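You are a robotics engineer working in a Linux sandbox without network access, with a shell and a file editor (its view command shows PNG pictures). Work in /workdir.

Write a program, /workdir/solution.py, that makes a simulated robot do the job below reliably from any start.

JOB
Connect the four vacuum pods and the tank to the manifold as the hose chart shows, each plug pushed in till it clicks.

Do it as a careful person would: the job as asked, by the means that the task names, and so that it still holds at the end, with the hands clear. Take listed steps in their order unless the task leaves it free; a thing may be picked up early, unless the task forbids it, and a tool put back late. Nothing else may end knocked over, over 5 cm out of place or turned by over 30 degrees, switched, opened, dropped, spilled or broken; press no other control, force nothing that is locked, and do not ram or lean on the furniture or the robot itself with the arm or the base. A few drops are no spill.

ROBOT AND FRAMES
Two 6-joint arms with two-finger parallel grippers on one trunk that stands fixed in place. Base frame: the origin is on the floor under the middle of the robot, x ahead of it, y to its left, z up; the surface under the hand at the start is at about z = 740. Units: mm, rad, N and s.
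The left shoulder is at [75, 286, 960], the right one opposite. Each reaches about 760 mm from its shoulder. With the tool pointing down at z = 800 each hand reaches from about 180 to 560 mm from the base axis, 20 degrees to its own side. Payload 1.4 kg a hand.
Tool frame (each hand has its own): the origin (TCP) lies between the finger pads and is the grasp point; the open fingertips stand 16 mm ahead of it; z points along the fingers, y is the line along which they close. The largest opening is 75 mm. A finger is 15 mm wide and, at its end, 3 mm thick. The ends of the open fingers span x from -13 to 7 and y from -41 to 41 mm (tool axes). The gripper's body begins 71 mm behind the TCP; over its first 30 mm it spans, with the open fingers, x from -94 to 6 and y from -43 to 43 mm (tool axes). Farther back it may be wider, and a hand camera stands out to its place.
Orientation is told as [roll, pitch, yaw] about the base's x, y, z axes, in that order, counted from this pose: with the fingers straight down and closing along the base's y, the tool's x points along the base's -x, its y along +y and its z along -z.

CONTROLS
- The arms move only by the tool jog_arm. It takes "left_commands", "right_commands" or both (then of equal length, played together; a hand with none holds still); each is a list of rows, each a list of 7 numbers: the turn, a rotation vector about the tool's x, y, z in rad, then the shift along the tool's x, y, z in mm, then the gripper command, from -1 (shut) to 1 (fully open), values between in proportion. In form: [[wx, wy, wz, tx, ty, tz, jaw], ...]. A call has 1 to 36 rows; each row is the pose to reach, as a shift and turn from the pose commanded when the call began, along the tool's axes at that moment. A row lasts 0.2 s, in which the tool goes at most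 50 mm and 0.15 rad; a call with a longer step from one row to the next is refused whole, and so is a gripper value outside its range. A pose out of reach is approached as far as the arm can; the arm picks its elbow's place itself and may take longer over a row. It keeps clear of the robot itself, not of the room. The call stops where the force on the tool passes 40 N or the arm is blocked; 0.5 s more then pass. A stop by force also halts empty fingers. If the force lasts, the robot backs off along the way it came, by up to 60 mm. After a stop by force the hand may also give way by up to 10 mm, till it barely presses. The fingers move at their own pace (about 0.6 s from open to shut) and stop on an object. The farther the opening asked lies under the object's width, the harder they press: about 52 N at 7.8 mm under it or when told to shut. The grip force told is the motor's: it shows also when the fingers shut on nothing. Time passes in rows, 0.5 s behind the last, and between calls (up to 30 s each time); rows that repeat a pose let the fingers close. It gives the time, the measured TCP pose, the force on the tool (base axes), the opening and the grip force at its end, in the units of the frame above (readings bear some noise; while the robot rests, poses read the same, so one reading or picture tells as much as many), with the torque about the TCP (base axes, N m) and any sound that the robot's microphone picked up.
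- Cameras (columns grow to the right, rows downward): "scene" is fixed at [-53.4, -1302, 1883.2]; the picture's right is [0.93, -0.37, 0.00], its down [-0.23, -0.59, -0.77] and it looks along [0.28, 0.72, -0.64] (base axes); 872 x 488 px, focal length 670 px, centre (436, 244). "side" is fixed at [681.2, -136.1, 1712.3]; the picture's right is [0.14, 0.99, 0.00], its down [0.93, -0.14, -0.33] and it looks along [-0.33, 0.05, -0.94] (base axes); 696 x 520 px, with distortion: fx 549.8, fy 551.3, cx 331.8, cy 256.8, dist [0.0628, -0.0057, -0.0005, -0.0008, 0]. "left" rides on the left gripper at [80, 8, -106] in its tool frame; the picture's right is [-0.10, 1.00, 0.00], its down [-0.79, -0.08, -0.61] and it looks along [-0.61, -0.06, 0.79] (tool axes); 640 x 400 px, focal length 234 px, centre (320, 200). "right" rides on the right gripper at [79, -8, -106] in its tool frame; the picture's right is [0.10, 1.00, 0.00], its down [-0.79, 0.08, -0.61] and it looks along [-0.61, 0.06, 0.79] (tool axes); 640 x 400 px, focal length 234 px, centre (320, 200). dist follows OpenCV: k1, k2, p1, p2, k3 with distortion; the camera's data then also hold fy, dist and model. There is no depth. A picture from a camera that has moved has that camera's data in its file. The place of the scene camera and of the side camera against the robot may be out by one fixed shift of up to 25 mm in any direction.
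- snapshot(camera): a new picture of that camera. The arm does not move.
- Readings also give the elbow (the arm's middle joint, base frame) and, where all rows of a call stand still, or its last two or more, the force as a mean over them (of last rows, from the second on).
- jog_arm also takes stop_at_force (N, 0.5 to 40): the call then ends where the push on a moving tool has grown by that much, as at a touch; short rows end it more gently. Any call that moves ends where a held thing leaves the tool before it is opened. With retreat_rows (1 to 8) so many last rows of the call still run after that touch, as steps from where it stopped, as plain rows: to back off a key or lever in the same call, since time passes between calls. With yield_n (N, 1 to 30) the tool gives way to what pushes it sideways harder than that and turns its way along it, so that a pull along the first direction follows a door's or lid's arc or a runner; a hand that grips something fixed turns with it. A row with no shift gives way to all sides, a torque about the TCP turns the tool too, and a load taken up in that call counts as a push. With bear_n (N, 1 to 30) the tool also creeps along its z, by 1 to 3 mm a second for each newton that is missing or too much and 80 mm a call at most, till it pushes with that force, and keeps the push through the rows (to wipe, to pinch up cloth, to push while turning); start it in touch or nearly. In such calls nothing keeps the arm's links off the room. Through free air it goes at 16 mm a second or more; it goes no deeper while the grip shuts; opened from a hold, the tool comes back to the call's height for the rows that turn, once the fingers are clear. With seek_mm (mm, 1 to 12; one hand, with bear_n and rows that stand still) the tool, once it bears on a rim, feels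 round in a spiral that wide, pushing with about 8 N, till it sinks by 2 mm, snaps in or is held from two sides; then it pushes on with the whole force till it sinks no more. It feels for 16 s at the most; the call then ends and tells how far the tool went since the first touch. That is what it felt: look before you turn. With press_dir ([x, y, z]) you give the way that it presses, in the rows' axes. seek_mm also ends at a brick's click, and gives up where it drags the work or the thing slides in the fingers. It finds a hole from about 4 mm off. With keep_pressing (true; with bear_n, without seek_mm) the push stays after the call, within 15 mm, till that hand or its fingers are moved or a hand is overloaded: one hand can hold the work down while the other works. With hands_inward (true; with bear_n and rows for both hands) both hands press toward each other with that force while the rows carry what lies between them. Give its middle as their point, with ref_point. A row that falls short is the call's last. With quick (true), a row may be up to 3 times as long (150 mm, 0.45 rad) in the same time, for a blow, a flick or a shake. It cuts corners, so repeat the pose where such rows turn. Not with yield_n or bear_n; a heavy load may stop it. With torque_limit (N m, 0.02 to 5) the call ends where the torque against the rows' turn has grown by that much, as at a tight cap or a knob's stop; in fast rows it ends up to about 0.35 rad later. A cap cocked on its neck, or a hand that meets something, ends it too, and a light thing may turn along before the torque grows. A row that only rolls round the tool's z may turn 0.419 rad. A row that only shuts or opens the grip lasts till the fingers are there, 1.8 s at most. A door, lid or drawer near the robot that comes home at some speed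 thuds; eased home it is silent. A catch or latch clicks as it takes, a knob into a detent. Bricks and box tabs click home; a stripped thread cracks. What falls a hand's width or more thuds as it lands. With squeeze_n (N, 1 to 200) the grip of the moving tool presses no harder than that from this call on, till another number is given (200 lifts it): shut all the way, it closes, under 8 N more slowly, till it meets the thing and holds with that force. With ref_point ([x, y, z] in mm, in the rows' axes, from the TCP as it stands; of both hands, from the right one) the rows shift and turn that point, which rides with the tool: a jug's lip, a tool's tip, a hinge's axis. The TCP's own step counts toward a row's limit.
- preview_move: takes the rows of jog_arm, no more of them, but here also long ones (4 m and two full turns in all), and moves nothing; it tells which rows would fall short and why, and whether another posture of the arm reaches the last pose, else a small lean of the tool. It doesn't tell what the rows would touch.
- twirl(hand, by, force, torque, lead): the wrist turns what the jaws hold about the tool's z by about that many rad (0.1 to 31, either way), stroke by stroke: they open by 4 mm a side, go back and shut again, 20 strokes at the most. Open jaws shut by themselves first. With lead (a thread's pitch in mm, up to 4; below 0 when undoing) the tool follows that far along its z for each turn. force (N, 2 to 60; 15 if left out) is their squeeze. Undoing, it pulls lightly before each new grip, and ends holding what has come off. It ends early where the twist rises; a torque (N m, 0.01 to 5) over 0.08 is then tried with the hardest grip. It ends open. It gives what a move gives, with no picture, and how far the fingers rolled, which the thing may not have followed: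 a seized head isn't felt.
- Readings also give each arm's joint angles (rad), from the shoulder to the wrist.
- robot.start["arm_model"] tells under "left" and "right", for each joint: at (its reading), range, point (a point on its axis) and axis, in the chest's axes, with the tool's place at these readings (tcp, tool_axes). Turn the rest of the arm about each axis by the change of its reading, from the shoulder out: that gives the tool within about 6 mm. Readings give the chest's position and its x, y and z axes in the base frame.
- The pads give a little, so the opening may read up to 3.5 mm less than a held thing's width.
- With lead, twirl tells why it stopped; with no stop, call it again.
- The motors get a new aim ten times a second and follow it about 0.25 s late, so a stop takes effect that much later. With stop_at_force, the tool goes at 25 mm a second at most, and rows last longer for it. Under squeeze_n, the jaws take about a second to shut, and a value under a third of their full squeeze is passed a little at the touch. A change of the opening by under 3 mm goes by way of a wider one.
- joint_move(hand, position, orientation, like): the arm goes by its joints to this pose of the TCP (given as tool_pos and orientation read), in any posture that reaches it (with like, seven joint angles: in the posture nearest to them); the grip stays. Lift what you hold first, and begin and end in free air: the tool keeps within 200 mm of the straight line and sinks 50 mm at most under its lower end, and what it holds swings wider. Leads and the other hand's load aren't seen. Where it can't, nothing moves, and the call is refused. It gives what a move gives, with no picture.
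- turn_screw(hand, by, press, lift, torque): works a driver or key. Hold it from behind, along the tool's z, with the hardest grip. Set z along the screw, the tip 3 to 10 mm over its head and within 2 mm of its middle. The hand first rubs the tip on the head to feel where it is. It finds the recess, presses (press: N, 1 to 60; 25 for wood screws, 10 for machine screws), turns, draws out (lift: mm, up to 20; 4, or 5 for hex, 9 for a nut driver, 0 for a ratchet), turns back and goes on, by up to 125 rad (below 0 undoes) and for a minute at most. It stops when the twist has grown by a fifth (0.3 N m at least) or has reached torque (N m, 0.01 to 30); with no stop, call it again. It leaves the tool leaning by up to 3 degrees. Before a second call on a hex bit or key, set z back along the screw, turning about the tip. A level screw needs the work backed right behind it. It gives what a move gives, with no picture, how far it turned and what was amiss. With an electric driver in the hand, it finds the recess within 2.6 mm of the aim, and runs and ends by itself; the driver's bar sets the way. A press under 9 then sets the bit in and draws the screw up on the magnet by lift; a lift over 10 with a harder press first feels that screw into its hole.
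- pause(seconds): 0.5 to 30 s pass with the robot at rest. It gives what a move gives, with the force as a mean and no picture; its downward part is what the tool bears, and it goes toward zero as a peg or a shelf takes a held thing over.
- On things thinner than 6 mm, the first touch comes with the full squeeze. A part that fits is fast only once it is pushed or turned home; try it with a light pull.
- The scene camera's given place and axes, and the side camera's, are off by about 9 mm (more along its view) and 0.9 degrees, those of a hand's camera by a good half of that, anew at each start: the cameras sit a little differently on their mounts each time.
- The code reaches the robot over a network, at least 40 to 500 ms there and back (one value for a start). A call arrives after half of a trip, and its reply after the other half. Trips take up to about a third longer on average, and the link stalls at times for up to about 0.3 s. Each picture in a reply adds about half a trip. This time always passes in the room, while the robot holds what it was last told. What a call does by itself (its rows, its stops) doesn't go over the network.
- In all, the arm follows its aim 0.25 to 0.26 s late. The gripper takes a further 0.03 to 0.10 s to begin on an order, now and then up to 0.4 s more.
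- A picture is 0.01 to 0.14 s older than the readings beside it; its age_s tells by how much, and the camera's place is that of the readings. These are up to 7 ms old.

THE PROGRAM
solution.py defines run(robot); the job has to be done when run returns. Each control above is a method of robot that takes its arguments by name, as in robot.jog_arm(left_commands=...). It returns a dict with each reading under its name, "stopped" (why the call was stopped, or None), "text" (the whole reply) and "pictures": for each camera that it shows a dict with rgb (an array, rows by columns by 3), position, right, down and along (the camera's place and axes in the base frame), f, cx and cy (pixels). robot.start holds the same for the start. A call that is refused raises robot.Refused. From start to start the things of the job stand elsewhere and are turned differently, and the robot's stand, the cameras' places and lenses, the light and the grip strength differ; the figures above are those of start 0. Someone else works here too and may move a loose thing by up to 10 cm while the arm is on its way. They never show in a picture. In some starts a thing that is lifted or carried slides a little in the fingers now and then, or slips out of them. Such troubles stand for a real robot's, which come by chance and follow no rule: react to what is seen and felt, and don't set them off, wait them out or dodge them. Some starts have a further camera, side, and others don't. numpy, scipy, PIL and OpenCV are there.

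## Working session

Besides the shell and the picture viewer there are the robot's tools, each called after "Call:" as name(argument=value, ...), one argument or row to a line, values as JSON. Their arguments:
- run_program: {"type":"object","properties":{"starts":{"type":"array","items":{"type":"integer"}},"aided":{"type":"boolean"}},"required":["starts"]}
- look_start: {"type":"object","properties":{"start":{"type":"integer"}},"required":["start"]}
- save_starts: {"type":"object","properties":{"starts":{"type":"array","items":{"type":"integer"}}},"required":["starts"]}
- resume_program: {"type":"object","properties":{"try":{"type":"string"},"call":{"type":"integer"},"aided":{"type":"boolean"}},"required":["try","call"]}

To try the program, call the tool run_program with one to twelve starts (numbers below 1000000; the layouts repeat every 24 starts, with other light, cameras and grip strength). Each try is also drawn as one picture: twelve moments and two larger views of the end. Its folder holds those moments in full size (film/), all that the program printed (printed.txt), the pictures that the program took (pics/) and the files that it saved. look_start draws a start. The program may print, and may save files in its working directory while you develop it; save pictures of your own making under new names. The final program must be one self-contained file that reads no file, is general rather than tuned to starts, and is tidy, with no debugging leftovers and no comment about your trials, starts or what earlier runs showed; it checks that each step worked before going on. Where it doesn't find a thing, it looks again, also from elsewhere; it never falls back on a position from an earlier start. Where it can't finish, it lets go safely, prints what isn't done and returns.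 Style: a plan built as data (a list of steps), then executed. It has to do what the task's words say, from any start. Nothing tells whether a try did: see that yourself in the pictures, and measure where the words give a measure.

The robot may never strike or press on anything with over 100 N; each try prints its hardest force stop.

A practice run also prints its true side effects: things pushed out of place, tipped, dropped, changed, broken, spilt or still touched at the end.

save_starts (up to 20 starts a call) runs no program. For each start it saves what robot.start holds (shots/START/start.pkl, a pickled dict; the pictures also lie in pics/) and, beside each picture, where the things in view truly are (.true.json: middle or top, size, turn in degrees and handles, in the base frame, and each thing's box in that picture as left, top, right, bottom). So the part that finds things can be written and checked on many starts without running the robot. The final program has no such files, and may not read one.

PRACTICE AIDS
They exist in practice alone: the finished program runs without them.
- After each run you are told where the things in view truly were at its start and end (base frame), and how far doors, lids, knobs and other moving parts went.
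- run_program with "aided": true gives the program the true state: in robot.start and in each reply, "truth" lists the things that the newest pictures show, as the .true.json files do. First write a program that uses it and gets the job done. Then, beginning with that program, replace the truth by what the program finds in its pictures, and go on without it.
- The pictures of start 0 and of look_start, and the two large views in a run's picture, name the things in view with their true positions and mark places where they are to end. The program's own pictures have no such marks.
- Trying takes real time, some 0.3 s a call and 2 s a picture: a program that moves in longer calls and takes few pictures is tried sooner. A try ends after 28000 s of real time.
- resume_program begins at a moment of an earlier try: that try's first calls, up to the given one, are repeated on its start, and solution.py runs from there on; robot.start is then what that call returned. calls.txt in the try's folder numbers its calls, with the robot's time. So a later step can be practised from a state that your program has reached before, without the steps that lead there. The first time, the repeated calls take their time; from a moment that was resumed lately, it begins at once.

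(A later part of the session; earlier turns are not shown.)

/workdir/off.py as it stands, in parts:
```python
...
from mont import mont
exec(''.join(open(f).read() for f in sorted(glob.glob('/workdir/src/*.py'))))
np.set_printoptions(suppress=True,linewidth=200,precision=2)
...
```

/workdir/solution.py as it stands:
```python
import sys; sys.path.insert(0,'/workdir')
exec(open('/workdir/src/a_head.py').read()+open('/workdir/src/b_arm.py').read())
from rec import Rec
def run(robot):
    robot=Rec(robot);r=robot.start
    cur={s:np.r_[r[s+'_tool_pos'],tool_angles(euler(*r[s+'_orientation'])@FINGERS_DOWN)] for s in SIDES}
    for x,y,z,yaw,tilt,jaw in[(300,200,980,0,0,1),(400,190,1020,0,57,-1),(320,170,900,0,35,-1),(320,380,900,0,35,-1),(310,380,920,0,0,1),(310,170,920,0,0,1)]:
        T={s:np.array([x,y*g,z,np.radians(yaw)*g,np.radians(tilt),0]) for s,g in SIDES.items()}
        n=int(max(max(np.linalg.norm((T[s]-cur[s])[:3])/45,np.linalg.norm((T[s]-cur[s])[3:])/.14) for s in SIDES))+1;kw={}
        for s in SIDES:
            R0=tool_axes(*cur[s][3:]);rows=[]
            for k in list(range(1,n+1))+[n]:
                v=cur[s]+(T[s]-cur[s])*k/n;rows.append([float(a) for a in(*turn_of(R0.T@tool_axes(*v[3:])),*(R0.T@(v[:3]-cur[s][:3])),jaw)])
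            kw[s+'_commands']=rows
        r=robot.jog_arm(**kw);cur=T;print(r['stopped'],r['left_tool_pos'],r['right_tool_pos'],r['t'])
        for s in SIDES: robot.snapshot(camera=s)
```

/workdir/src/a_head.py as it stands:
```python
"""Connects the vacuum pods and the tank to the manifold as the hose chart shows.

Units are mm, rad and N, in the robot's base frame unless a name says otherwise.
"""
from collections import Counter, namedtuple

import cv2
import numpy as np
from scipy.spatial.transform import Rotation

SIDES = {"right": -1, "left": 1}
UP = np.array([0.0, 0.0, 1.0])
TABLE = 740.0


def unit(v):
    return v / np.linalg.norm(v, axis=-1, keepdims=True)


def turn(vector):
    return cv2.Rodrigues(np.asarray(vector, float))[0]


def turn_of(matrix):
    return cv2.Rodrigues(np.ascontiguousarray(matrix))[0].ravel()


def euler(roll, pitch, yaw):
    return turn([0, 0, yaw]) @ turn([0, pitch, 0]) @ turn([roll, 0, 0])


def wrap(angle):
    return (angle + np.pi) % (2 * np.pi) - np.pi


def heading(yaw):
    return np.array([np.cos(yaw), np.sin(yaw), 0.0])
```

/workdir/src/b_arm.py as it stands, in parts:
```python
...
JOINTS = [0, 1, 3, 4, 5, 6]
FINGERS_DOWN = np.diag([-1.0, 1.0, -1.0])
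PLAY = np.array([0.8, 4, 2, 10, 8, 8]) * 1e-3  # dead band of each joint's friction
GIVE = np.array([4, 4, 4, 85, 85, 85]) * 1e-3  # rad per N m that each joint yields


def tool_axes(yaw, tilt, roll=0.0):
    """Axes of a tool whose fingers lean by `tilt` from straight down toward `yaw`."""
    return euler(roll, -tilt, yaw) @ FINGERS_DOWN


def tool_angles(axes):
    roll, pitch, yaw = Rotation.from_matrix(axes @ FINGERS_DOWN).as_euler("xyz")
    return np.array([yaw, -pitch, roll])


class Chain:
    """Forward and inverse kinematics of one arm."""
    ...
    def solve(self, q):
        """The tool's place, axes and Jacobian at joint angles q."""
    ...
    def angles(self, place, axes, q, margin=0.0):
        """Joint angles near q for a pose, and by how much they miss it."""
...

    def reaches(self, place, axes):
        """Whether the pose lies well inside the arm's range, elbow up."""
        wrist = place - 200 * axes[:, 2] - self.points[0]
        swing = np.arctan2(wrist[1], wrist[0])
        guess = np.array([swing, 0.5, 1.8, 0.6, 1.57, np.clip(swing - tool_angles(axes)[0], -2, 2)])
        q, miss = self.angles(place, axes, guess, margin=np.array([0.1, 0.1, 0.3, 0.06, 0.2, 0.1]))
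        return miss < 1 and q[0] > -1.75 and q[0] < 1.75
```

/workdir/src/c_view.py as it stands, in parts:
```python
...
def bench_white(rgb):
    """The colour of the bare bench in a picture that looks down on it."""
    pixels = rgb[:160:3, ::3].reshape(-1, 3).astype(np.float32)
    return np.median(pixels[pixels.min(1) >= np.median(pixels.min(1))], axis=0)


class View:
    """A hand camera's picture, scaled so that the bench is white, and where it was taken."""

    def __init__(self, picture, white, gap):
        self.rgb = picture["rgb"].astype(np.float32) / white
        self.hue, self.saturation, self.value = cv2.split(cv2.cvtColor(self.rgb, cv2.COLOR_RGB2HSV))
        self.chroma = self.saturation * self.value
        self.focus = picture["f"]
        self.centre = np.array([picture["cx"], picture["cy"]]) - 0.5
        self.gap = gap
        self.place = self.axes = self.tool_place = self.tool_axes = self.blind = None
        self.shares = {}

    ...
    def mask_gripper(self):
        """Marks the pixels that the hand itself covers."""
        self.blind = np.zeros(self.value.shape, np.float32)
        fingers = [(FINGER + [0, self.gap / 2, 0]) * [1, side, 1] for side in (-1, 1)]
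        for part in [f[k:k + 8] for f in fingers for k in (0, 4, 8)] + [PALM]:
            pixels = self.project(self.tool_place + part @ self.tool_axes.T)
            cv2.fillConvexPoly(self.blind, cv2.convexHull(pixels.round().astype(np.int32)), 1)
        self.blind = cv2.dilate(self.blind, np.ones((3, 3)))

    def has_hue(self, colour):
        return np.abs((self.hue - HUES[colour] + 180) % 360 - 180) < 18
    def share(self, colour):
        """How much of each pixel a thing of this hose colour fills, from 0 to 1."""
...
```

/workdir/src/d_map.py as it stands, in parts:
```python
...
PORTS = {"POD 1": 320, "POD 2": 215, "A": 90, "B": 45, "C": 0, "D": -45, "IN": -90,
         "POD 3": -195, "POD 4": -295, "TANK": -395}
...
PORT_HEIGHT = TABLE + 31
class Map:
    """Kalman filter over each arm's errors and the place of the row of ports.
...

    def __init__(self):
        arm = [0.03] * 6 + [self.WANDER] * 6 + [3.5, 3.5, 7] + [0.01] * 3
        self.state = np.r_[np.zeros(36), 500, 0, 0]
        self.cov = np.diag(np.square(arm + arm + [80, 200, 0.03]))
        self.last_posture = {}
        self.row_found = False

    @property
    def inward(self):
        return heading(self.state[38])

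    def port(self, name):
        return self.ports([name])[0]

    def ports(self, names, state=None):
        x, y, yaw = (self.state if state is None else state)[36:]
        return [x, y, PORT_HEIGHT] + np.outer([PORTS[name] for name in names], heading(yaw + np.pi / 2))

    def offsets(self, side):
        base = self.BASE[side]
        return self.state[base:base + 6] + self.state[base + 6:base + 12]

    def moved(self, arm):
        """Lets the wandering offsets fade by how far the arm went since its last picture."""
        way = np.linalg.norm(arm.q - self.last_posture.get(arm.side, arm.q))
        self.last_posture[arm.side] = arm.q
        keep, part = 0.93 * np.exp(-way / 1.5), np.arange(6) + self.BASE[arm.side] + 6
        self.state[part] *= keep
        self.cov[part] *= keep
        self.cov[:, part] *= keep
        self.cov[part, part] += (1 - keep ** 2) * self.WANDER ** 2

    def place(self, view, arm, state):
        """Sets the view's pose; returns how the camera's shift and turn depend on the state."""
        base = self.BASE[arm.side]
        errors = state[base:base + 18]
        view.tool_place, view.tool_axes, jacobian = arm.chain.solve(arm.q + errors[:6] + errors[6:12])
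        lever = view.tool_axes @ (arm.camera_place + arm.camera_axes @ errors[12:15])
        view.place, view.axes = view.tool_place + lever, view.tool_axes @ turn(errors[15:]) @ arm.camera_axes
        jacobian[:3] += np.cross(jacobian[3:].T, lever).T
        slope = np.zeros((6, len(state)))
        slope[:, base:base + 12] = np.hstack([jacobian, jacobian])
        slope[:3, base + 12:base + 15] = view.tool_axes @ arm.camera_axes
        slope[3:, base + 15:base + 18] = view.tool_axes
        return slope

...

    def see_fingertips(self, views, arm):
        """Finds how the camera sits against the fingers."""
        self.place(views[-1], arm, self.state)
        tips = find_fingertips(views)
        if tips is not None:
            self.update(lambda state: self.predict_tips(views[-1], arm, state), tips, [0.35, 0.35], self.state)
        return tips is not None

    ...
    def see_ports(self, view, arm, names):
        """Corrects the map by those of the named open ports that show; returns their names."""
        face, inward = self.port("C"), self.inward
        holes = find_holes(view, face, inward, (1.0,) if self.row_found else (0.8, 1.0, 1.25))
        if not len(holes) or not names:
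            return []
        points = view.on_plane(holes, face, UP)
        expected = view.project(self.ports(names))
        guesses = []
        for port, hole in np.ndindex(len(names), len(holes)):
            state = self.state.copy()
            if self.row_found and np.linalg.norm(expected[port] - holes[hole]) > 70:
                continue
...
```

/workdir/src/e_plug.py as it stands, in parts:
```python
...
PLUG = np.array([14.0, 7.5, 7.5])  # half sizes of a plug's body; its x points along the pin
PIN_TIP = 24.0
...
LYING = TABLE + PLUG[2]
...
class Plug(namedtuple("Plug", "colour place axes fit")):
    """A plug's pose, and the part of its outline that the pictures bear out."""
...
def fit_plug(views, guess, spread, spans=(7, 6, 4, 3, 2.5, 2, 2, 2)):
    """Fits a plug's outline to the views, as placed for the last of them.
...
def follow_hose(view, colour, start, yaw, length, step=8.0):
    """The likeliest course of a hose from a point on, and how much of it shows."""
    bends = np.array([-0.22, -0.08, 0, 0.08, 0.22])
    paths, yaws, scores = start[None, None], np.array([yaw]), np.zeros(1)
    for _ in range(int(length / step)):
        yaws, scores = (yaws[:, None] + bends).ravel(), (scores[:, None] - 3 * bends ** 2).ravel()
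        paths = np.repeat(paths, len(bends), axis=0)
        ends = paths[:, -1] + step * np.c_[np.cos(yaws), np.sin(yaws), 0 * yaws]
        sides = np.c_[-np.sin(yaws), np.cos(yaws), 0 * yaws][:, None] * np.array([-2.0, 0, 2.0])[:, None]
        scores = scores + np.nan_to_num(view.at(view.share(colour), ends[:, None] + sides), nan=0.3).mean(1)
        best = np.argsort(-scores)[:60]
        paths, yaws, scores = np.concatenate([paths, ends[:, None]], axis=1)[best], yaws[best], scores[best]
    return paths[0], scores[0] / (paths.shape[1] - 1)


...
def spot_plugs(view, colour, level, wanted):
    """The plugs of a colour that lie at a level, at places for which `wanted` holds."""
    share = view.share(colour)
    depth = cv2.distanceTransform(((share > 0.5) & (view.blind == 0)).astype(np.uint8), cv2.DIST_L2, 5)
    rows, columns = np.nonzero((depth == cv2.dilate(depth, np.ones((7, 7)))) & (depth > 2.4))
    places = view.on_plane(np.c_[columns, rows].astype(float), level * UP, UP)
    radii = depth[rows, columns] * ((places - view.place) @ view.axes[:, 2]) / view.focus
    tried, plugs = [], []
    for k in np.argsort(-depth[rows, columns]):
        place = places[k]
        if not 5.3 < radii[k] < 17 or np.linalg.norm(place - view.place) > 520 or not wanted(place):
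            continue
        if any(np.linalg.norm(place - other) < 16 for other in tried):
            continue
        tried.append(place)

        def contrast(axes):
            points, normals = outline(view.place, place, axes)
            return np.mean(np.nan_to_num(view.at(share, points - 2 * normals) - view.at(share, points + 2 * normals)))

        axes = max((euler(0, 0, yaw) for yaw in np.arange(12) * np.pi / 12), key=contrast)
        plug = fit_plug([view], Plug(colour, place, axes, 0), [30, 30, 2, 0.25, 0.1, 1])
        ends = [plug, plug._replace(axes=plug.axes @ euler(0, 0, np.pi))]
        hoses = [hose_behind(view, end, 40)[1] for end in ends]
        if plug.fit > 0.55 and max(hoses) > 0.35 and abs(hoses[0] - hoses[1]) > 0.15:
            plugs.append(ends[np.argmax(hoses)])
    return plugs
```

```bash
cd /workdir; cat >> src/b_arm.py <<'E'
E
python - <<'E'
s=open('/workdir/src/b_arm.py').read().rstrip('\n')+'\n'
s=s.replace('''GIVE = np.array([4, 4, 4, 85, 85, 85]) * 1e-3  # rad per N m that each joint yields
''','''STILL = np.array([0.3, 0.4, 0.4, 1, 1, 3]) * 1e-3  # turns too small to be worth crossing it
GIVE = np.array([4, 4, 4, 85, 85, 85]) * 1e-3  # rad per N m that each joint yields
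WIDE_OPEN = 75.0
''')
s=s.replace('''    def reaches(self, place, axes):
        """Whether the pose lies well inside the arm's range, elbow up."""
        wrist = place - 200 * axes[:, 2] - self.points[0]
        swing = np.arctan2(wrist[1], wrist[0])
        guess = np.array([swing, 0.5, 1.8, 0.6, 1.57, np.clip(swing - tool_angles(axes)[0], -2, 2)])
        q, miss = self.angles(place, axes, guess, margin=np.array([0.1, 0.1, 0.3, 0.06, 0.2, 0.1]))
        return miss < 1 and q[0] > -1.75 and q[0] < 1.75
''','''    def reaches(self, pose):
        """Whether the pose lies well inside the arm's range, elbow up."""
        axes = tool_axes(*pose[3:])
        wrist = pose[:3] - 200 * axes[:, 2] - self.points[0]
        swing = np.arctan2(wrist[1], wrist[0])
        if abs(swing) > 1.75 or abs(swing - pose[3]) > 2.5:
            return False
        guess = np.array([swing, 0.5, 1.8, 0.6, 1.57, np.clip(swing - pose[3], -2, 2)])
        return self.angles(pose[:3], axes, guess, margin=np.array([0.1, 0.1, 0.3, 0.06, 0.2, 0.1]))[1] < 1


class Arm:
    """One arm: what it reads, what it was last told, and where its camera is said to sit."""

    def __init__(self, start, side):
        self.side, self.chain = side, Chain(start, side)
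        self.q = self.gap = None
        self.read(start)
        self.aim, self.slack, self.opening = self.q, np.zeros(6), WIDE_OPEN
        picture, (place, axes) = start["pictures"][side], self.chain.pose(self.q)
        camera = Rotation.from_matrix(np.array([picture["right"], picture["down"], picture["along"]]).T)
        self.camera_place, self.camera_axes = (picture["position"] - place) @ axes, axes.T @ camera.as_matrix()
        self.white = bench_white(picture["rgb"])

    def read(self, reply):
        axes = euler(*reply[f"{self.side}_orientation"]) @ FINGERS_DOWN
        rough = np.array(reply[f"{self.side}_joint angles"])[JOINTS]
        self.q = self.chain.angles(np.array(reply[f"{self.side}_tool_pos"]), axes, rough, margin=-0.2)[0]
        self.gap = reply[f"{self.side}_finger_gap"]

    def drift(self, picture):
        """How far the hand has crept between the last reading and this picture."""
        place, axes = self.chain.pose(self.q)
        return np.linalg.norm(picture["position"] - place - axes @ self.camera_place)

    def lead(self, postures):
        """The aims that bring the joints through these readings in spite of sag and friction."""
        aims, q, aim, slack = [], self.q, self.aim, self.slack
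        for posture in postures:
            way = np.where(np.abs(posture - q) > STILL, posture - q, 0)
            step = way + 0.8 * (PLAY * np.sign(way) - slack) * (way != 0)
            q, aim, slack = q + way, aim + step, np.clip(slack + step, -PLAY, PLAY)
            aims.append(aim)
        return aims

    def in_steps(self, aims):
        """The aims, with others put between where one row would be too long."""
        steps = []
        for last, aim in zip([self.aim] + aims, aims):
            (a, a_axes), (b, b_axes) = self.chain.pose(last), self.chain.pose(aim)
            count = int(max(np.linalg.norm(b - a) / 48, np.linalg.norm(turn_of(b_axes @ a_axes.T)) / 0.142)) + 1
            steps += [last + (aim - last) * (k + 1) / count for k in range(count)]
        return steps

    def rows(self, aims):
        """The rows of one jog_arm call for these aims, which count as told from now on."""
        origin, origin_axes = self.chain.pose(self.aim)
        rows = []
        for aim in aims:
            place, axes = self.chain.pose(aim)
            row = np.r_[turn_of(origin_axes.T @ axes), (place - origin) @ origin_axes, 2 * self.opening / WIDE_OPEN - 1]
            rows.append(row.tolist())
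            self.aim, self.slack = aim, np.clip(self.slack + aim - self.aim, -PLAY, PLAY)
        return rows
''')
open('/workdir/src/b_arm.py','w').write(s)

s=open('/workdir/src/c_view.py').read()
s=s.replace('''    def __init__(self, picture, white, gap):
        self.rgb = picture["rgb"].astype(np.float32) / white
''','''    def __init__(self, picture, arm):
        self.arm, self.q, self.gap = arm, arm.q, arm.gap
        self.rgb = picture["rgb"].astype(np.float32) / arm.white
''').replace("        self.gap = gap\n","")
s=s.replace('''        self.blind = cv2.dilate(self.blind, np.ones((3, 3)))
''','''        self.blind = cv2.dilate(self.blind, np.ones((3, 3)))
        self.blind[[0, -1]] = self.blind[:, [0, -1]] = 1
''')
open('/workdir/src/c_view.py','w').write(s)

s=open('/workdir/src/d_map.py').read()
s=s.replace('''    def moved(self, arm):
        """Lets the wandering offsets fade by how far the arm went since its last picture."""
        way = np.linalg.norm(arm.q - self.last_posture.get(arm.side, arm.q))
        self.last_posture[arm.side] = arm.q
        keep, part = 0.93 * np.exp(-way / 1.5), np.arange(6) + self.BASE[arm.side] + 6
''','''    def moved(self, side, q):
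        """Lets the wandering offsets fade by how far the arm went since its last picture."""
        way = np.linalg.norm(q - self.last_posture.get(side, q))
        self.last_posture[side] = q
        keep, part = 0.93 * np.exp(-way / 1.5), np.arange(6) + self.BASE[side] + 6
''')
s=s.replace('''    def place(self, view, arm, state):
        """Sets the view's pose; returns how the camera's shift and turn depend on the state."""
        base = self.BASE[arm.side]''','''    def place(self, view, state):
        """Sets the view's pose; returns how the camera's shift and turn depend on the state."""
        arm, base = view.arm, self.BASE[view.arm.side]''')
s=s.replace("arm.chain.solve(arm.q + ","arm.chain.solve(view.q + ")
s=s.replace("view, arm, ","view, ").replace("views[-1], arm, ","views[-1], ").replace("views, arm)","views)").replace("""        camera_slope = self.place(view, state)
        base = self.BASE[arm.side]""","""        camera_slope = self.place(view, state)
        base = self.BASE[view.arm.side]""")
s=s.replace('''    def see_ports(self, view, names):
        """Corrects the map by those of the named open ports that show; returns their names."""
''','''    def see(self, view, names):
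        """Places a new view, with the help of those named open ports that show; returns their names."""
        self.moved(view.arm.side, view.q)
        self.place(view, self.state)
        view.mask_gripper()
        seen = self.see_ports(view, names) if names else []
        self.place(view, self.state)
        return seen

    def see_ports(self, view, names):
''').replace("if not len(holes) or not names:","if not len(holes):")
open('/workdir/src/d_map.py','w').write(s)
E
cat > src/g_body.py <<'E'
# ---------------------------------------------------------------- moving and looking

# A pose is [x, y, z, yaw, tilt, roll] of the TCP, where it truly is according to the map.


def pose_at(place, yaw=0.0, tilt=0.0, roll=0.0):
    return np.r_[place, yaw, tilt, roll]


def shifted(pose, by):
    return pose + np.r_[by, 0, 0, 0]


class Body:
    """Both arms, steered by the map's corrections to their readings."""

    def __init__(self, robot):
        self.robot, self.map = robot, Map()
        self.arms = [Arm(robot.start, side) for side in SIDES]
        self.heard = ""

    def take(self, reply):
        self.heard += str(reply.get("heard") or "")
        for arm in self.arms:
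            arm.read(reply)

    def pose(self, arm):
        place, axes = arm.chain.pose(arm.q + self.map.offsets(arm.side))
        return pose_at(place, *tool_angles(axes))

    def play(self, aims, holds=0):
        """Sends each arm through its aims; False if the robot stopped on the way."""
        aims = {arm: arm.in_steps(own) for arm, own in aims.items()}
        count = max(map(len, aims.values())) + holds
        for first in range(0, count, 36):
            reply = self.robot.jog_arm(**{
                f"{arm.side}_commands": arm.rows([own[min(k, len(own) - 1)] for k in range(first, min(first + 36, count))])
                for arm, own in aims.items()})
            self.take(reply)
            if reply["stopped"]:
                log("STOPPED", reply["stopped"], [self.pose(arm) for arm in aims])  #D
                for arm in aims:
                    arm.aim, arm.slack = arm.q, np.zeros(6)
                return False
        return True

    def course(self, arm, waypoints, pace):
        """Joint readings along straight lines through the poses, slowing down at the end."""
        offsets = self.map.offsets(arm.side)
        poses = np.array([self.pose(arm), *waypoints])
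        legs = np.diff(poses, axis=0)
        marks = np.r_[0, np.cumsum(np.maximum(np.linalg.norm(legs[:, :3], axis=1) / pace,
                                              np.linalg.norm(legs[:, 3:], axis=1) / 0.12) + 1e-6)]
        times = marks[-1] - np.r_[np.arange(0.4, marks[-1] - 0.2)[::-1], 0]
        postures = [arm.q + offsets]
        for time in times:
            pose = np.array([np.interp(time, marks, column) for column in poses.T])
            postures.append(arm.chain.angles(pose[:3], tool_axes(*pose[3:]), postures[-1])[0])
        return [q - offsets for q in postures[1:]]

    def travel(self, routes, pace=40.0):
        return self.play({arm: arm.lead(self.course(arm, route, pace)) for arm, route in routes.items()}, holds=1)

    def go(self, arm, *waypoints, pace=25.0):
        return self.travel({arm: waypoints}, pace)

    def miss(self, arm, pose):
        return (self.pose(arm) - pose)[:3]

    def grip(self, arm, opening):
        arm.opening = opening
        self.play({arm: [arm.aim]})
        return arm.gap

    def snapshot(self, arm, still=0.4):
        """A picture that goes with the arm's readings to within `still` mm."""
        picture = self.robot.snapshot(camera=arm.side)["pictures"][arm.side]
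        for _ in range(3):
            if arm.drift(picture) < still:
                break
            log("drift", arm.drift(picture))  #D
            self.take(self.robot.pause(seconds=0.5))
            if arm.drift(picture) >= still:
                picture = self.robot.snapshot(camera=arm.side)["pictures"][arm.side]
        return View(picture, arm)

    def look(self, arm, ports=(), still=0.4):
        view = self.snapshot(arm, still)
        view.ports = self.map.see(view, list(ports))
        keep_view(view, self)  #D
        return view
E
sed -i 's/        self.shares = {}/        self.shares, self.ports = {}, []/' src/c_view.py; grep -n "arm" src/d_map.py
```

```text
1:# ---------------------------------------------------------------- the fixtures and the arms' errors
12:    """Kalman filter over each arm's errors and the place of the row of ports.
14:    An arm has 18 states: fixed joint offsets, joint offsets that wander with the posture,
22:        arm = [0.03] * 6 + [self.WANDER] * 6 + [3.5, 3.5, 7] + [0.01] * 3
24:        self.cov = np.diag(np.square(arm + arm + [80, 200, 0.03]))
44:        """Lets the wandering offsets fade by how far the arm went since its last picture."""
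55:        arm, base = view.arm, self.BASE[view.arm.side]
57:        view.tool_place, view.tool_axes, jacobian = arm.chain.solve(view.q + errors[:6] + errors[6:12])
58:        lever = view.tool_axes @ (arm.camera_place + arm.camera_axes @ errors[12:15])
59:        view.place, view.axes = view.tool_place + lever, view.tool_axes @ turn(errors[15:]) @ arm.camera_axes
63:        slope[:3, base + 12:base + 15] = view.tool_axes @ arm.camera_axes
86:        base = self.BASE[view.arm.side]
135:        self.moved(view.arm.side, view.q)
```

```bash
cd /workdir; python - <<'E'
s=open('/workdir/src/e_plug.py').read()
s=s.replace('''        sides = np.c_[-np.sin(yaws), np.cos(yaws), 0 * yaws][:, None] * np.array([-2.0, 0, 2.0])[:, None]
        scores = scores + np.nan_to_num(view.at(view.share(colour), ends[:, None] + sides), nan=0.3).mean(1)
''','''        sides = np.c_[-np.sin(yaws), np.cos(yaws), 0 * yaws][:, None] * np.array([-8.5, -2, 0, 2, 8.5])[:, None]
        across = view.at(view.share(colour), ends[:, None] + sides)
        scores = scores + np.nan_to_num(across @ [-0.4, 0.3, 0.4, 0.3, -0.4], nan=0.25)
''')
s=s.replace('''        if any(np.linalg.norm(place - other) < 16 for other in tried):
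            continue
''','''        if any(np.linalg.norm(place - other) < 16 for other in tried) or share[rows[k], columns[k]] < 0.8:
            continue
''')
s=s.replace('''        if plug.fit > 0.55 and max(hoses) > 0.35 and abs(hoses[0] - hoses[1]) > 0.15:''','''        if plug.fit > 0.55 and max(hoses) > 0.3 and abs(hoses[0] - hoses[1]) > 0.12:''')
s=s.rstrip('\n')+'''


def clutter(view, plug):
    """The part of the fingers' room on and beside a plug that other hoses take up."""
    room = np.array([[(x, y, 5 if abs(y) < 8 else -3) for y in range(-16, 17, 2)] for x in range(-8, 13, 2)])
    points = plug.place + room @ euler(0, 0, plug.yaw).T
    others = [view.at(view.share(colour), points) for colour in COLOURS if colour != plug.colour]
    return np.mean(np.nan_to_num(np.max(others, axis=0)) > 0.6)
'''
open('/workdir/src/e_plug.py','w').write(s)
E
cat > src/h_grasp.py <<'E'
# ---------------------------------------------------------------- ways to take a plug

AHEAD = 5.0  # a held plug's middle lies this far before the TCP
LEAN = np.radians(35)
TANK_LEAN = np.radians(42)  # keeps the fingers' roots off the tank
FIXTURES = [(PORTS[name], half_width, height) for name, half_width, height in (
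    ("POD 1", 36, 60), ("POD 2", 36, 60), ("C", 114, 60), ("POD 3", 36, 60), ("POD 4", 36, 60), ("TANK", 38, 145))]
CAMERA_BOX = np.array([(x, y, z) for x in (-30, 0, 30) for y in (-22, 22) for z in (0, -21, -42)], float)


def holding(place, axes, tilt):
    """The pose of a hand that holds a plug lying so, with the fingertips just clear of the bench."""
    above = FINGERTIP[0] * np.sin(tilt) + FINGERTIP[2] * np.cos(tilt) - PLUG[2] + 1
    return pose_at(place + axes @ [-AHEAD, 0, above], *tool_angles(axes @ tool_axes(0, tilt)))


def hand_points(arm, pose, opening):
    levels = (FINGER + [0, opening / 2, 0]).reshape(-1, 4, 3)
    finger = np.vstack([np.linspace(a, b, 5).reshape(-1, 3) for a, b in zip(levels, levels[1:])])
    points = np.vstack([finger, finger * [1, -1, 1], PALM, arm.camera_place + CAMERA_BOX @ arm.camera_axes.T])
    return pose[:3] + points @ tool_axes(*pose[3:]).T


def clearance(row, points, filled):
    """How far the points keep from the fixtures, the plugs in them and what stands behind."""
    local = (points - row.port("C")) @ euler(0, 0, row.yaw) + (PORT_HEIGHT - TABLE) * UP
    boxes = [((40, y, height / 2), (40, half_width, height / 2)) for y, half_width, height in FIXTURES]
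    boxes += [((-20, PORTS[name], PORT_HEIGHT - TABLE), (20, 8, 8)) for name in filled]
    boxes += [((330, 0, 140), (200, 900, 140))]
    middles, halves = np.array(boxes).transpose(1, 0, 2)
    return (np.abs(local[:, None] - middles) - halves).max(2).min()


class Grasp(namedtuple("Grasp", "arm tilt skew roll")):
    """How an arm takes a plug. Where skew or roll differ from zero, the fingers turn the plug."""

    @property
    def opening(self):
        return 28 + 20 * abs(self.skew)

    @property
    def cost(self):
        return 5 * abs(self.skew) + 8 * abs(self.roll)

    def pose(self, plug):
        pose = holding(plug.place, euler(self.roll, 0, plug.yaw + self.skew), self.tilt)
        return shifted(pose, 8 * abs(self.roll) * UP)


def lean_for(port):
    return TANK_LEAN if port == "TANK" else LEAN


def arms_for(body, port):
    """The arms that reach a port, the nearer one first."""
    place, axes = body.map.port(port), euler(0, 0, body.map.yaw)
    poses = [holding(place + axes @ offset, axes, lean_for(port)) for offset in ([-85, 0, 50], [-65, 0, 0], [5, 0, 0])]
    arms = sorted(body.arms, key=lambda arm: -SIDES[arm.side] * place[1])
    return [arm for arm in arms if all(arm.chain.reaches(pose) for pose in poses)]


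def find_grasp(row, arms, plug, port, filled):
    """The plainest way for one of the arms to take the plug so that it can go into the port."""
    grasps = [Grasp(arm, lean_for(port), skew, roll) for arm in arms
              for skew in (0, 0.2, -0.2, 0.42, -0.42) for roll in (0, 0.3, -0.3)]
    for grasp in sorted(grasps, key=lambda grasp: grasp.cost):
        pose = grasp.pose(plug)
        if clearance(row, hand_points(grasp.arm, pose, grasp.opening), filled) > 2 and all(
                grasp.arm.chain.reaches(shifted(pose, height * UP)) for height in (0, 80)):
            return grasp
    return None
E
python - <<'E'
s=open('/workdir/src/d_map.py').read()
s=s.replace('''    @property
    def inward(self):
        return heading(self.state[38])
''','''    @property
    def yaw(self):
        return self.state[38]

    @property
    def inward(self):
        return heading(self.yaw)

    def depth(self, point):
        """How far a point lies beyond the line of the ports."""
        return (point - self.port("C")) @ self.inward
''')
open('/workdir/src/d_map.py','w').write(s)
E
cat > src/i_job.py <<'E'
# ---------------------------------------------------------------- the job

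Step = namedtuple("Step", "colour port other_port")

# Places to look from, as x, y outward, z and tilt in degrees; both hands go there mirrored.
SURVEY = [(310, 380, 920, 0), (320, 380, 900, 35), (320, 170, 900, 35), (300, 270, 930, 20), (340, 200, 880, 30)]
VANTAGES = [(300, 200, 1000, 0), (370, 370, 960, 0), (270, 360, 980, -10), (390, 150, 950, 0)]
PARKED = (270, 400, 1020, 0)
CARRYING = TABLE + 85
NUDGES = [(0, 0), (0, 0), (0, 2), (0, -2), (2.2, 0), (-2.2, 0), (0, 4), (0, -4)]  # sideways and up


class Unfinished(Exception):
    """The job can't be taken any further."""


def mirrored(arm, x, y, z, tilt):
    return pose_at([x, y * SIDES[arm.side], z], tilt=np.radians(tilt))


class Job:
    def __init__(self, robot):
        self.body = Body(robot)
        self.map, self.arms = self.body.map, self.body.arms
        self.start = robot.start
        self.filled = set()
        self.failures = Counter()

    @property
    def open_ports(self):
        return [name for name in PORTS if name not in self.filled]

    def spread(self, *where):
        """Takes both hands, wide open, to mirrored places."""
        for arm in self.arms:
            arm.opening = WIDE_OPEN
        self.body.travel({arm: [mirrored(arm, *where)] for arm in self.arms})

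    # ------------------------------------------------------------ making the plan

    def survey(self):
        """Finds each camera's place against its fingers and the row of ports."""
        views = {arm: [View(self.start["pictures"][arm.side], arm)] for arm in self.arms}
        unsure, waiting, sightings = set(self.arms), [], Counter()
        for count, where in enumerate(SURVEY, 1):
            self.spread(*where)
            for arm in self.arms:
                views[arm].append(self.body.snapshot(arm, still=1.5))
                waiting.insert(0, views[arm][-1])
            if count < 3:
                continue
            unsure = {arm for arm in unsure if not self.map.see_fingertips(views[arm])}
            while waiting and not unsure:
                view = waiting.pop(0)
                sightings[view.arm] += len(self.map.see(view, self.open_ports))
                keep_view(view, self.body)  #D
            log("survey", self.map.state[36:], list(sightings.values()))  #D
            if all(sightings[arm] >= 8 for arm in self.arms):
                return
        raise Unfinished("the ports were not found")

    def read_chart(self):
        """The colour of hose for each port."""
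        readings = Counter()
        x, y, _ = self.map.port("C")
        for back, aside, z, tilt in ((110, 150, 1010, 57), (60, 130, 990, 62), (130, 220, 1030, 55), (40, 170, 1000, 60)):
            places = {arm: [max(x - back, 350), SIDES[arm.side] * max(aside + SIDES[arm.side] * y, 110), z] for arm in self.arms}
            self.body.travel({arm: [pose_at(place, tilt=np.radians(tilt))] for arm, place in places.items()})
            for arm in self.arms:
                readings += read_chart(self.body.look(arm, still=5))
            log("chart", readings.most_common(3))  #D
            for reading, count in readings.most_common(1):
                if count >= 5 and count >= 0.7 * sum(readings.values()):
                    return dict(zip(PORTS, reading))
        raise Unfinished("the hose chart could not be read")

    def make_plan(self):
        self.survey()
        colours = self.read_chart()
        return [Step(colours[port], port, other) for port in PORTS for other in PORTS
                if other != port and colours[other] == colours[port]]

    # ------------------------------------------------------------ choosing what comes next

    def loose_plugs(self, view, colour, near=None):
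        def wanted(place):
            return place[0] > 120 and self.map.depth(place) < 60 and (near is None or np.linalg.norm(place - near) < 140)

        return [plug for plug in spot_plugs(view, colour, LYING, wanted) if not self.is_seated(view, plug)]

    def is_seated(self, view, plug):
        """Whether what looks like a plug on the bench is really one in a port."""
        middles = self.map.ports(self.filled) - PLUG[0] * self.map.inward if self.filled else np.zeros((0, 3))
        return bool((np.linalg.norm(np.cross(middles - view.place, unit(plug.place - view.place)), axis=1) < 14).any())

    def plug_for(self, step, ends):
        """The loose end that belongs in the step's port, so that the hose won't cross itself."""
        side = np.sign(PORTS[step.port] - PORTS[step.other_port])
        if len(ends) > 1:
            return max(ends[:2], key=lambda end: side * end[0].place[1])
        if ends and (step.other_port in self.filled or side * np.sin(ends[0][0].yaw) > 0):
            return ends[0]
        return None

    def choose(self, steps):
        """Looks over the bench for the step that promises best; gives it with its plug and grasp."""
        found = {step.colour: [] for step in steps}
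        for where in VANTAGES:
            self.spread(*where)
            for view in [self.body.look(arm, still=3) for arm in self.arms]:
                for colour, ends in found.items():
                    for plug in self.loose_plugs(view, colour):
                        if all(np.linalg.norm(plug.place - other.place) > 50 for other, _ in ends):
                            ends.append((plug, clutter(view, plug)))
                    ends.sort(key=lambda end: -end[0].fit)
            choices = []
            for step in steps:
                end = self.plug_for(step, found[step.colour])
                grasp = end and find_grasp(self.map, arms_for(self.body, step.port), end[0], step.port, self.filled)
                if grasp:
                    spans = [np.linalg.norm(other.place - self.map.port(step.port)) for other, _ in found[step.colour] if other is not end[0]]
                    cost = grasp.cost + 15 * end[1] + 3 * self.failures[step] + max(0, 350 - min(spans, default=350)) / 60
                    choices.append((cost - (step.other_port in self.filled), step, end[0], grasp))
                log("  option", step.colour, step.port, end and (end[0].place.round(), round(np.degrees(end[0].yaw)), round(end[1], 2)), grasp and (grasp.arm.side, grasp.skew, grasp.roll, round(choices[-1][0], 1)))  #D
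            if choices:
                return min(choices, key=lambda choice: choice[0])[1:]
        raise Unfinished("no plug that is left could be found and reached")

    # ------------------------------------------------------------ taking a plug

    def hover(self, arm, pose):
        """Brings the hand down to a pose from above, while the other one gets out of the way."""
        here = self.body.pose(arm)
        route = [pose] if here[2] < pose[2] + 40 else [shifted(pose, 40 * UP), pose]
        self.body.travel({other: route if other is arm else [mirrored(other, *PARKED)] for other in self.arms})

    def pick(self, step, plug, grasp):
        """Takes the plug and lifts it; gives its pose in the tool's frame, or None."""
        body, arm = self.body, grasp.arm
        for _ in range(3):
            arm.opening = 50
            self.hover(arm, shifted(grasp.pose(plug), 80 * UP))
            high = body.look(arm, still=0.6)
            expected = plug
            plug = min(self.loose_plugs(high, plug.colour, plug.place), default=None,
                       key=lambda other: np.linalg.norm(other.place - expected.place))
            grasp = plug and find_grasp(self.map, [arm], plug, step.port, self.filled)
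            log("high", show(plug), grasp and grasp[1:])  #D
            if not grasp:
                return None
            if np.linalg.norm(plug.place - expected.place) < 30 and abs(wrap(plug.yaw - expected.yaw)) < 0.4:
                break
        arm.opening = grasp.opening
        body.go(arm, shifted(grasp.pose(plug), 60 * UP), shifted(grasp.pose(plug), 28 * UP))
        low = body.look(arm)
        plug = fit_plug([high, low], plug, [10, 10, 5, 0.3, 0.2, 0.2])
        log("low", show(plug), clutter(low, plug), true(plug))  #D
        if plug.fit < 0.4:
            return None
        pose = grasp.pose(plug)
        body.go(arm, shifted(pose, 9 * UP))
        body.go(arm, pose)
        log("down", body.miss(arm, pose))  #D
        gap = body.grip(arm, 0)
        pose = body.pose(arm)
        axes = tool_axes(*pose[3:])
        along = unit((plug.axes[:, 0] @ axes) * [1, 0, 1])
        held = Plug(plug.colour, ((plug.place - pose[:3]) @ axes) * [1, 0, 1], np.c_[along, [0, 1, 0], np.cross(along, [0, 1, 0])], 1)
        log("gap", gap)  #D
        if not 11.5 < gap < 16.5:
            self.let_go(arm)
            return None
        return held

    def let_go(self, arm):
        self.body.grip(arm, 30)
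        pose = self.body.pose(arm)
        self.body.go(arm, shifted(pose, 30 * UP), shifted(pose, max(CARRYING + 30 - pose[2], 40) * UP - 20 * self.map.inward))

    # ------------------------------------------------------------ plugging it in

    def facing(self, held, port, gap, aside=0.0, above=0.0):
        """The pose that brings the pin's tip so far before the port."""
        tilt = np.arctan2(held.axes[2, 0], -held.axes[0, 0])
        tilt = np.clip(tilt, lean_for(port) - (0 if port == "TANK" else 0.14), lean_for(port) + 0.12)
        tip = self.map.port(port) + euler(0, 0, self.map.yaw) @ [-gap, aside, above]
        return pose_at(tip - tool_axes(self.map.yaw, tilt) @ (held.place + PIN_TIP * held.axes[:, 0]), self.map.yaw, tilt)

    def see_held(self, view, held):
        """The held plug's pose in the tool's frame as the view shows it."""
        guess = held._replace(place=view.tool_place + view.tool_axes @ held.place, axes=view.tool_axes @ held.axes)
        plug = fit_plug([view], guess, [2, 0.7, 2, 0.02, 0.06, 0.02], spans=(5, 4, 3, 2, 2, 2))
        log("held", show(held), "->", show(plug._replace(place=(plug.place - view.tool_place) @ view.tool_axes, axes=view.tool_axes.T @ plug.axes)), show(plug), true(plug))  #D
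        return plug._replace(place=(plug.place - view.tool_place) @ view.tool_axes, axes=view.tool_axes.T @ plug.axes)

    def carry(self, arm, held, port):
        """Lifts the plug and takes it to where the port shows beside the fingers."""
        lifted = self.body.pose(arm)
        lifted[2] = max(CARRYING, lifted[2] + 20)
        clear = shifted(lifted, -max(self.map.depth(lifted[:3]) + 80, 0) * self.map.inward)
        aside = 36 * np.sign(lifted[1] - self.map.port(port)[1])
        return self.body.go(arm, lifted, clear, self.facing(held, port, 60, aside, 35), pace=30)

    def push(self, arm):
        """Presses the plug home from where its pin touches; True at the click."""
        body, inward = self.body, self.map.inward
        base, jacobian = arm.aim, arm.chain.solve(arm.q)[2]
        per_newton = GIVE * (inward @ jacobian[:3]) / 1000
        body.heard = ""
        start = body.pose(arm)  #D
        for force in (4, 10, 16, 20, 23, 26, 29):
            moved = body.play({arm: [base + force * per_newton]})
            log("push", force, body.miss(arm, start), body.heard, true(body.pose(arm)))  #D
            if "snap" in body.heard or not moved:
                break
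        clicked = "snap" in body.heard
        if clicked:
            base = base + np.linalg.solve(jacobian, np.r_[6 * inward, 0, 0, 0])
        if moved:
            body.play({arm: [base + rest * force * per_newton for rest in (0.7, 0.4, 0.15, 0)]})
        return clicked

    def insert(self, arm, held, port):
        """Lines the held plug up with the port and pushes it in; True once it has clicked."""
        body = self.body
        view = body.look(arm, self.open_ports)
        log("aside", view.ports, self.map.port(port))  #D
        self.see_held(view, held)  #D
        for aside, above in NUDGES:
            if not 11.5 < arm.gap < 16.5:
                return False
            sight = self.facing(held, port, 42, -2 * SIDES[arm.side], -2)
            body.go(arm, sight)
            if np.abs(body.miss(arm, sight)[1:]).max() > 2:
                body.go(arm, sight)
            view = body.look(arm, self.open_ports)
            log("slit", view.ports, self.map.port(port), body.miss(arm, sight))  #D
            seen = self.see_held(view, held)
            if seen.fit < 0.3:
                return False
            for gap in (18, 6, -3):
                pose = self.facing(seen, port, gap, aside, above)
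                body.go(arm, pose)
                log("near", gap, body.miss(arm, pose), true(pose))  #D
            if self.push(arm):
                return True
            body.go(arm, shifted(pose, -25 * self.map.inward))
        return False

    def put_down(self, arm):
        pose = self.body.pose(arm)
        clear = shifted(pose, -max(self.map.depth(pose[:3]) + 90, 0) * self.map.inward)
        self.body.go(arm, clear, shifted(clear, (TABLE + 26 - clear[2]) * UP))
        self.let_go(arm)

    def connect(self, step, plug, grasp):
        log("STEP", step, grasp.arm.side, show(plug))  #D
        held = self.pick(step, plug, grasp)
        if held is None:
            return False
        if self.carry(grasp.arm, held, step.port) and self.insert(grasp.arm, held, step.port):
            self.let_go(grasp.arm)
            return True
        self.put_down(grasp.arm)
        return False

    def execute(self, plan):
        while sum(self.failures.values()) < 6:
            pending = [step for step in plan if step.port not in self.filled]
            if not pending:
                return
            step, plug, grasp = self.choose(pending)
            if self.connect(step, plug, grasp):
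                self.filled.add(step.port)
            else:
                self.failures[step] += 1
            log("RESULT", step.port, step.port in self.filled)  #D
        raise Unfinished("too many attempts failed")


def run(robot):
    robot = begin(robot)  #D
    job = Job(robot)
    try:
        job.execute(job.make_plan())
    except Unfinished as reason:
        print(f"Not done: {reason}; still open: {', '.join(job.open_ports)}")
    job.spread(*PARKED)
    log("END", job.open_ports, dict(job.failures))  #D
E
cat > dbg.py <<'E'
"""dev only hooks, imported by the debug build"""
import pickle,sys,os,time,numpy as np,cv2
from rec import Rec
np.set_printoptions(suppress=True,linewidth=220,precision=1,floatmode='fixed',legacy='1.25')
G={}
def begin(robot):
    r=Rec(robot);G['r']=r;G['v']=open('views.pkl','wb')
    if 'arm_model' not in r.start:
        st=pickle.load(open('/workdir/shots/0/start.pkl','rb'));s=dict(r.pause(seconds=.5));s['arm_model']=st['arm_model'];s['pictures']={}
        for k in('left','right'): s['pictures'][k]=r.snapshot(camera=k)['pictures'][k]
        r.start=s
    return r
def log(*a):
    r=G.get('r')
    if r: print('%d %.0f'%(r.n,r.t),*[('%.2f'%x if isinstance(x,float) else x) for x in a])
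def show(p):
    if p is None: return 'None'
    return '%s %s yaw %.1f pitch %.1f fit %.2f'%(p.colour,p.place,np.degrees(p.yaw),np.degrees(np.arcsin(p.axes[2,0])),p.fit)
def true(p):
    r=G.get('r');place=p.place if hasattr(p,'place') else p[:3]
    T=[t for t in (r.truth or []) if 'plug' in t['name'] and (not hasattr(p,'colour') or p.colour in t['name'])]
    if not T: return ''
    t=min(T,key=lambda t:np.linalg.norm(np.array(t['centre'])-place));return 'TRUE %s %s'%(t['centre'],t['tilt'])
def keep_view(v,body):
    r=G['r'];a=v.arm
    pickle.dump(dict(n=r.n,side=a.side,q=v.q,gap=v.gap,place=v.place,axes=v.axes,tool_place=v.tool_place,tool_axes=v.tool_axes,white=a.white,state=body.map.state.copy(),cov=body.map.cov.copy(),
      camera_place=a.camera_place,camera_axes=a.camera_axes,ports=v.ports,f=v.focus,c=v.centre+.5,truth=r.truth,rgb=cv2.imencode('.png',np.clip(v.rgb*a.white+.5,0,255).astype(np.uint8))[1]),G['v']);G['v'].flush()
E
cat > rec.py <<'E'
"""dev only: records every call with its reply"""
import pickle,sys,time,cv2,numpy as np
def pack(r,pics=True):
    r=dict(r);r.pop('text',None)
    r['pictures']={k:{**p,'rgb':cv2.imencode('.png',p['rgb'])[1] if pics else None} for k,p in r.get('pictures',{}).items() if k in('left','right')}
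    return r
def unpack(r):
    r=dict(r);r['pictures']={k:{**p,'rgb':cv2.imdecode(p['rgb'],1)} for k,p in r['pictures'].items()};return r
class Rec:
    def __init__(s,robot):
        s.r=robot;s.start=robot.start;s.Refused=robot.Refused;s.f=open('rec.pkl','wb');s.n=0;s.last=robot.start;s.t=0;s.truth=None
        pickle.dump(('start',{},pack(robot.start)),s.f);sys.stdout=open('log.txt','w',1)
    def __getattr__(s,name):
        def f(**kw):
            r=getattr(s.r,name)(**kw);s.n+=1;s.last=r;s.t=r.get('t',s.t);s.truth=r.get('truth',s.truth);pickle.dump((name,kw,pack(r,False)),s.f);s.f.flush()
            if r.get('heard'): print('%d %.0f'%(s.n,s.t),'HEARD',r['heard'])
            return r
        return f
def load(d,name='rec.pkl'):
    out=[];f=open(d+'/'+name,'rb')
    while True:
        try: out.append(pickle.load(f))
        except Exception: return out
E
cat > build.py <<'E'
"""build.py [final]: joins src/*.py into solution.py"""
import glob,sys,re
final='final' in sys.argv
parts=[open(f).read().strip('\n') for f in sorted(glob.glob('/workdir/src/*.py'))]
text='\n\n\n'.join(parts)+'\n'
if final: text=''.join(l for l in text.splitlines(True) if not l.rstrip().endswith('#D'))
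else: text=text.replace('\nSIDES =',"\nimport sys; sys.path.insert(0,'/workdir')\nfrom dbg import begin,log,show,true,keep_view\nSIDES =",1)
compile(text,'solution.py','exec');open('/workdir/solution.py','w').write(text);print(len(text.splitlines()),'lines')
E
python build.py; python -c "import numpy;print(numpy.__version__)"; python -c "import solution"; python -m pyflakes solution.py 2>&1 | head
```

```text
1115 lines
2.3.5
python3.13: No module named pyflakes
```

Call:
run_program(
  starts=[0,3,6],
  aided=true,
)

```text
start 0: the program ran to its end; ended at 467 s after 448 calls; force stops 2, the hardest at 40 N; side effects: none; picture: runs/015_start0/film.png
truly, at the start (base frame, mm): red hose middle [384.0, -190.0, 746.0]; red hose plug middle [330.0, 63.0, 748.0], turned -66.0 degrees; red hose plug middle [397.0, -451.0, 747.0], turned 107.0 degrees; yellow hose middle [265.0, -76.0, 744.0]; yellow hose plug middle [246.0, 185.0, 747.0], turned 17.0 degrees; yellow hose plug middle [285.0, -337.0, 747.0], turned 152.0 degrees; green hose middle [449.0, -162.0, 746.0]; green hose plug middle [486.0, 97.0, 747.0], turned 95.0 degrees; green hose plug middle [439.0, -422.0, 747.0], turned 82.0 degrees; blue hose middle [414.0, -31.0, 744.0]; blue hose plug middle [370.0, 227.0, 747.0], turned 100.0 degrees; blue hose plug middle [489.0, -280.0, 747.0], turned 139.0 degrees; black hose middle [387.0, 11.0, 746.0]; black hose plug middle [474.0, 256.0, 747.0], turned 45.0 degrees; black hose plug middle [330.0, -241.0, 747.0], turned 156.0 degrees; hose chart middle [765.0, -195.0, 873.0], turned -85.0 degrees
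truly, at the end (base frame, mm): red hose middle [332.0, -108.0, 750.0]; red hose plug middle [414.0, 113.0, 749.0], turned -131.0 degrees; red hose plug middle [432.0, -306.0, 754.0], turned -2.0 degrees; yellow hose middle [351.0, 123.0, 751.0]; yellow hose plug middle [506.0, 245.0, 771.0], turned 1.0 degrees; yellow hose plug middle [411.0, -76.0, 749.0], turned -44.0 degrees; green hose middle [448.0, -162.0, 746.0]; green hose plug middle [486.0, 97.0, 747.0], turned 91.0 degrees; green hose plug middle [439.0, -422.0, 747.0], turned 86.0 degrees; blue hose middle [400.0, -33.0, 744.0]; blue hose plug middle [413.0, 208.0, 748.0], turned -128.0 degrees; blue hose plug middle [486.0, -275.0, 747.0], turned 66.0 degrees; black hose middle [367.0, 17.0, 745.0]; black hose plug middle [392.0, 277.0, 747.0], turned 146.0 degrees; black hose plug middle [327.0, -241.0, 747.0], turned 80.0 degrees

start 3: the program ran to its end; ended at 386 s after 300 calls; force stops 1, the hardest at 40 N; side effects: none; picture: runs/015_start3/film.png
truly, at the start (base frame, mm): red hose middle [305.0, -66.0, 744.0]; red hose plug middle [292.0, 196.0, 747.0], turned 98.0 degrees; red hose plug middle [318.0, -327.0, 747.0], turned 85.0 degrees; yellow hose middle [242.0, -136.0, 744.0]; yellow hose plug middle [184.0, 120.0, 747.0], turned 26.0 degrees; yellow hose plug middle [299.0, -391.0, 747.0], turned 160.0 degrees; green hose middle [378.0, -47.0, 744.0]; green hose plug middle [393.0, 214.0, 747.0], turned 90.0 degrees; green hose plug middle [368.0, -309.0, 747.0], turned 97.0 degrees; blue hose middle [361.0, 156.0, 745.0]; blue hose plug middle [338.0, 417.0, 747.0], turned 103.0 degrees; blue hose plug middle [396.0, -103.0, 748.0], turned -78.0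 degrees; black hose middle [323.0, 152.0, 744.0]; black hose plug middle [302.0, 413.0, 747.0], turned 134.0 degrees; black hose plug middle [343.0, -109.0, 747.0], turned 65.0 degrees; hose chart middle [647.0, 43.0, 873.0], turned -85.0 degrees
truly, at the end (base frame, mm): red hose middle [240.0, -59.0, 745.0]; red hose plug middle [307.0, 179.0, 748.0], turned -122.0 degrees; red hose plug middle [309.0, -292.0, 747.0], turned -156.0 degrees; yellow hose middle [216.0, -145.0, 744.0]; yellow hose plug middle [176.0, 110.0, 747.0], turned 28.0 degrees; yellow hose plug middle [299.0, -391.0, 747.0], turned 86.0 degrees; green hose middle [379.0, -47.0, 744.0]; green hose plug middle [393.0, 214.0, 747.0], turned 123.0 degrees; green hose plug middle [368.0, -309.0, 747.0], turned 42.0 degrees; blue hose middle [363.0, 155.0, 745.0]; blue hose plug middle [362.0, 416.0, 747.0], turned 63.0 degrees; blue hose plug middle [396.0, -104.0, 748.0], turned -78.0 degrees; black hose middle [288.0, 97.0, 744.0]; black hose plug middle [306.0, 352.0, 747.0], turned 60.0 degrees; black hose plug middle [355.0, -150.0, 747.0], turned 134.0 degrees; fitting pack middle [680.0, -370.0, 760.0], turned -88.0 degrees

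start 6: the program ran to its end; ended at 430 s after 325 calls; force stops 4, the hardest at 48 N; side effects: none; picture: runs/015_start6/film.png
truly, at the start (base frame, mm): red hose middle [357.0, -127.0, 744.0]; red hose plug middle [360.0, 134.0, 747.0], turned 91.0 degrees; red hose plug middle [357.0, -389.0, 747.0], turned 85.0 degrees; yellow hose middle [257.0, -12.0, 744.0]; yellow hose plug middle [258.0, 250.0, 747.0], turned 13.0 degrees; yellow hose plug middle [256.0, -274.0, 747.0], turned 147.0 degrees; green hose middle [480.0, -16.0, 744.0]; green hose plug middle [492.0, 245.0, 747.0], turned 97.0 degrees; green hose plug middle [475.0, -278.0, 747.0], turned 79.0 degrees; blue hose middle [451.0, 71.0, 744.0]; blue hose plug middle [489.0, 330.0, 747.0], turned 68.0 degrees; blue hose plug middle [413.0, -188.0, 747.0], turned 102.0 degrees; black hose middle [385.0, 45.0, 744.0]; black hose plug middle [391.0, 306.0, 747.0], turned 94.0 degrees; black hose plug middle [400.0, -216.0, 747.0], turned 93.0 degrees; hose chart middle [721.0, -113.0, 873.0], turned -82.0 degrees
truly, at the end (base frame, mm): red hose middle [331.0, -70.0, 748.0]; red hose plug middle [458.0, 94.0, 750.0], turned -67.0 degrees; red hose plug middle [437.0, -230.0, 757.0], turned -108.0 degrees; yellow hose middle [275.0, 29.0, 714.0]; yellow hose plug middle [151.0, 35.0, 527.0], turned 4.0 degrees; yellow hose plug middle [506.0, 20.0, 771.0], turned -140.0 degrees; green hose middle [482.0, -17.0, 744.0]; green hose plug middle [511.0, 243.0, 747.0], turned 78.0 degrees; green hose plug middle [475.0, -278.0, 747.0], turned 80.0 degrees; blue hose middle [465.0, 77.0, 744.0]; blue hose plug middle [507.0, 335.0, 747.0], turned 59.0 degrees; blue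 hose plug middle [412.0, -179.0, 747.0], turned 53.0 degrees; black hose middle [386.0, 45.0, 744.0]; black hose plug middle [391.0, 306.0, 747.0], turned 91.0 degrees; black hose plug middle [401.0, -216.0, 747.0], turned -16.0 degrees
```

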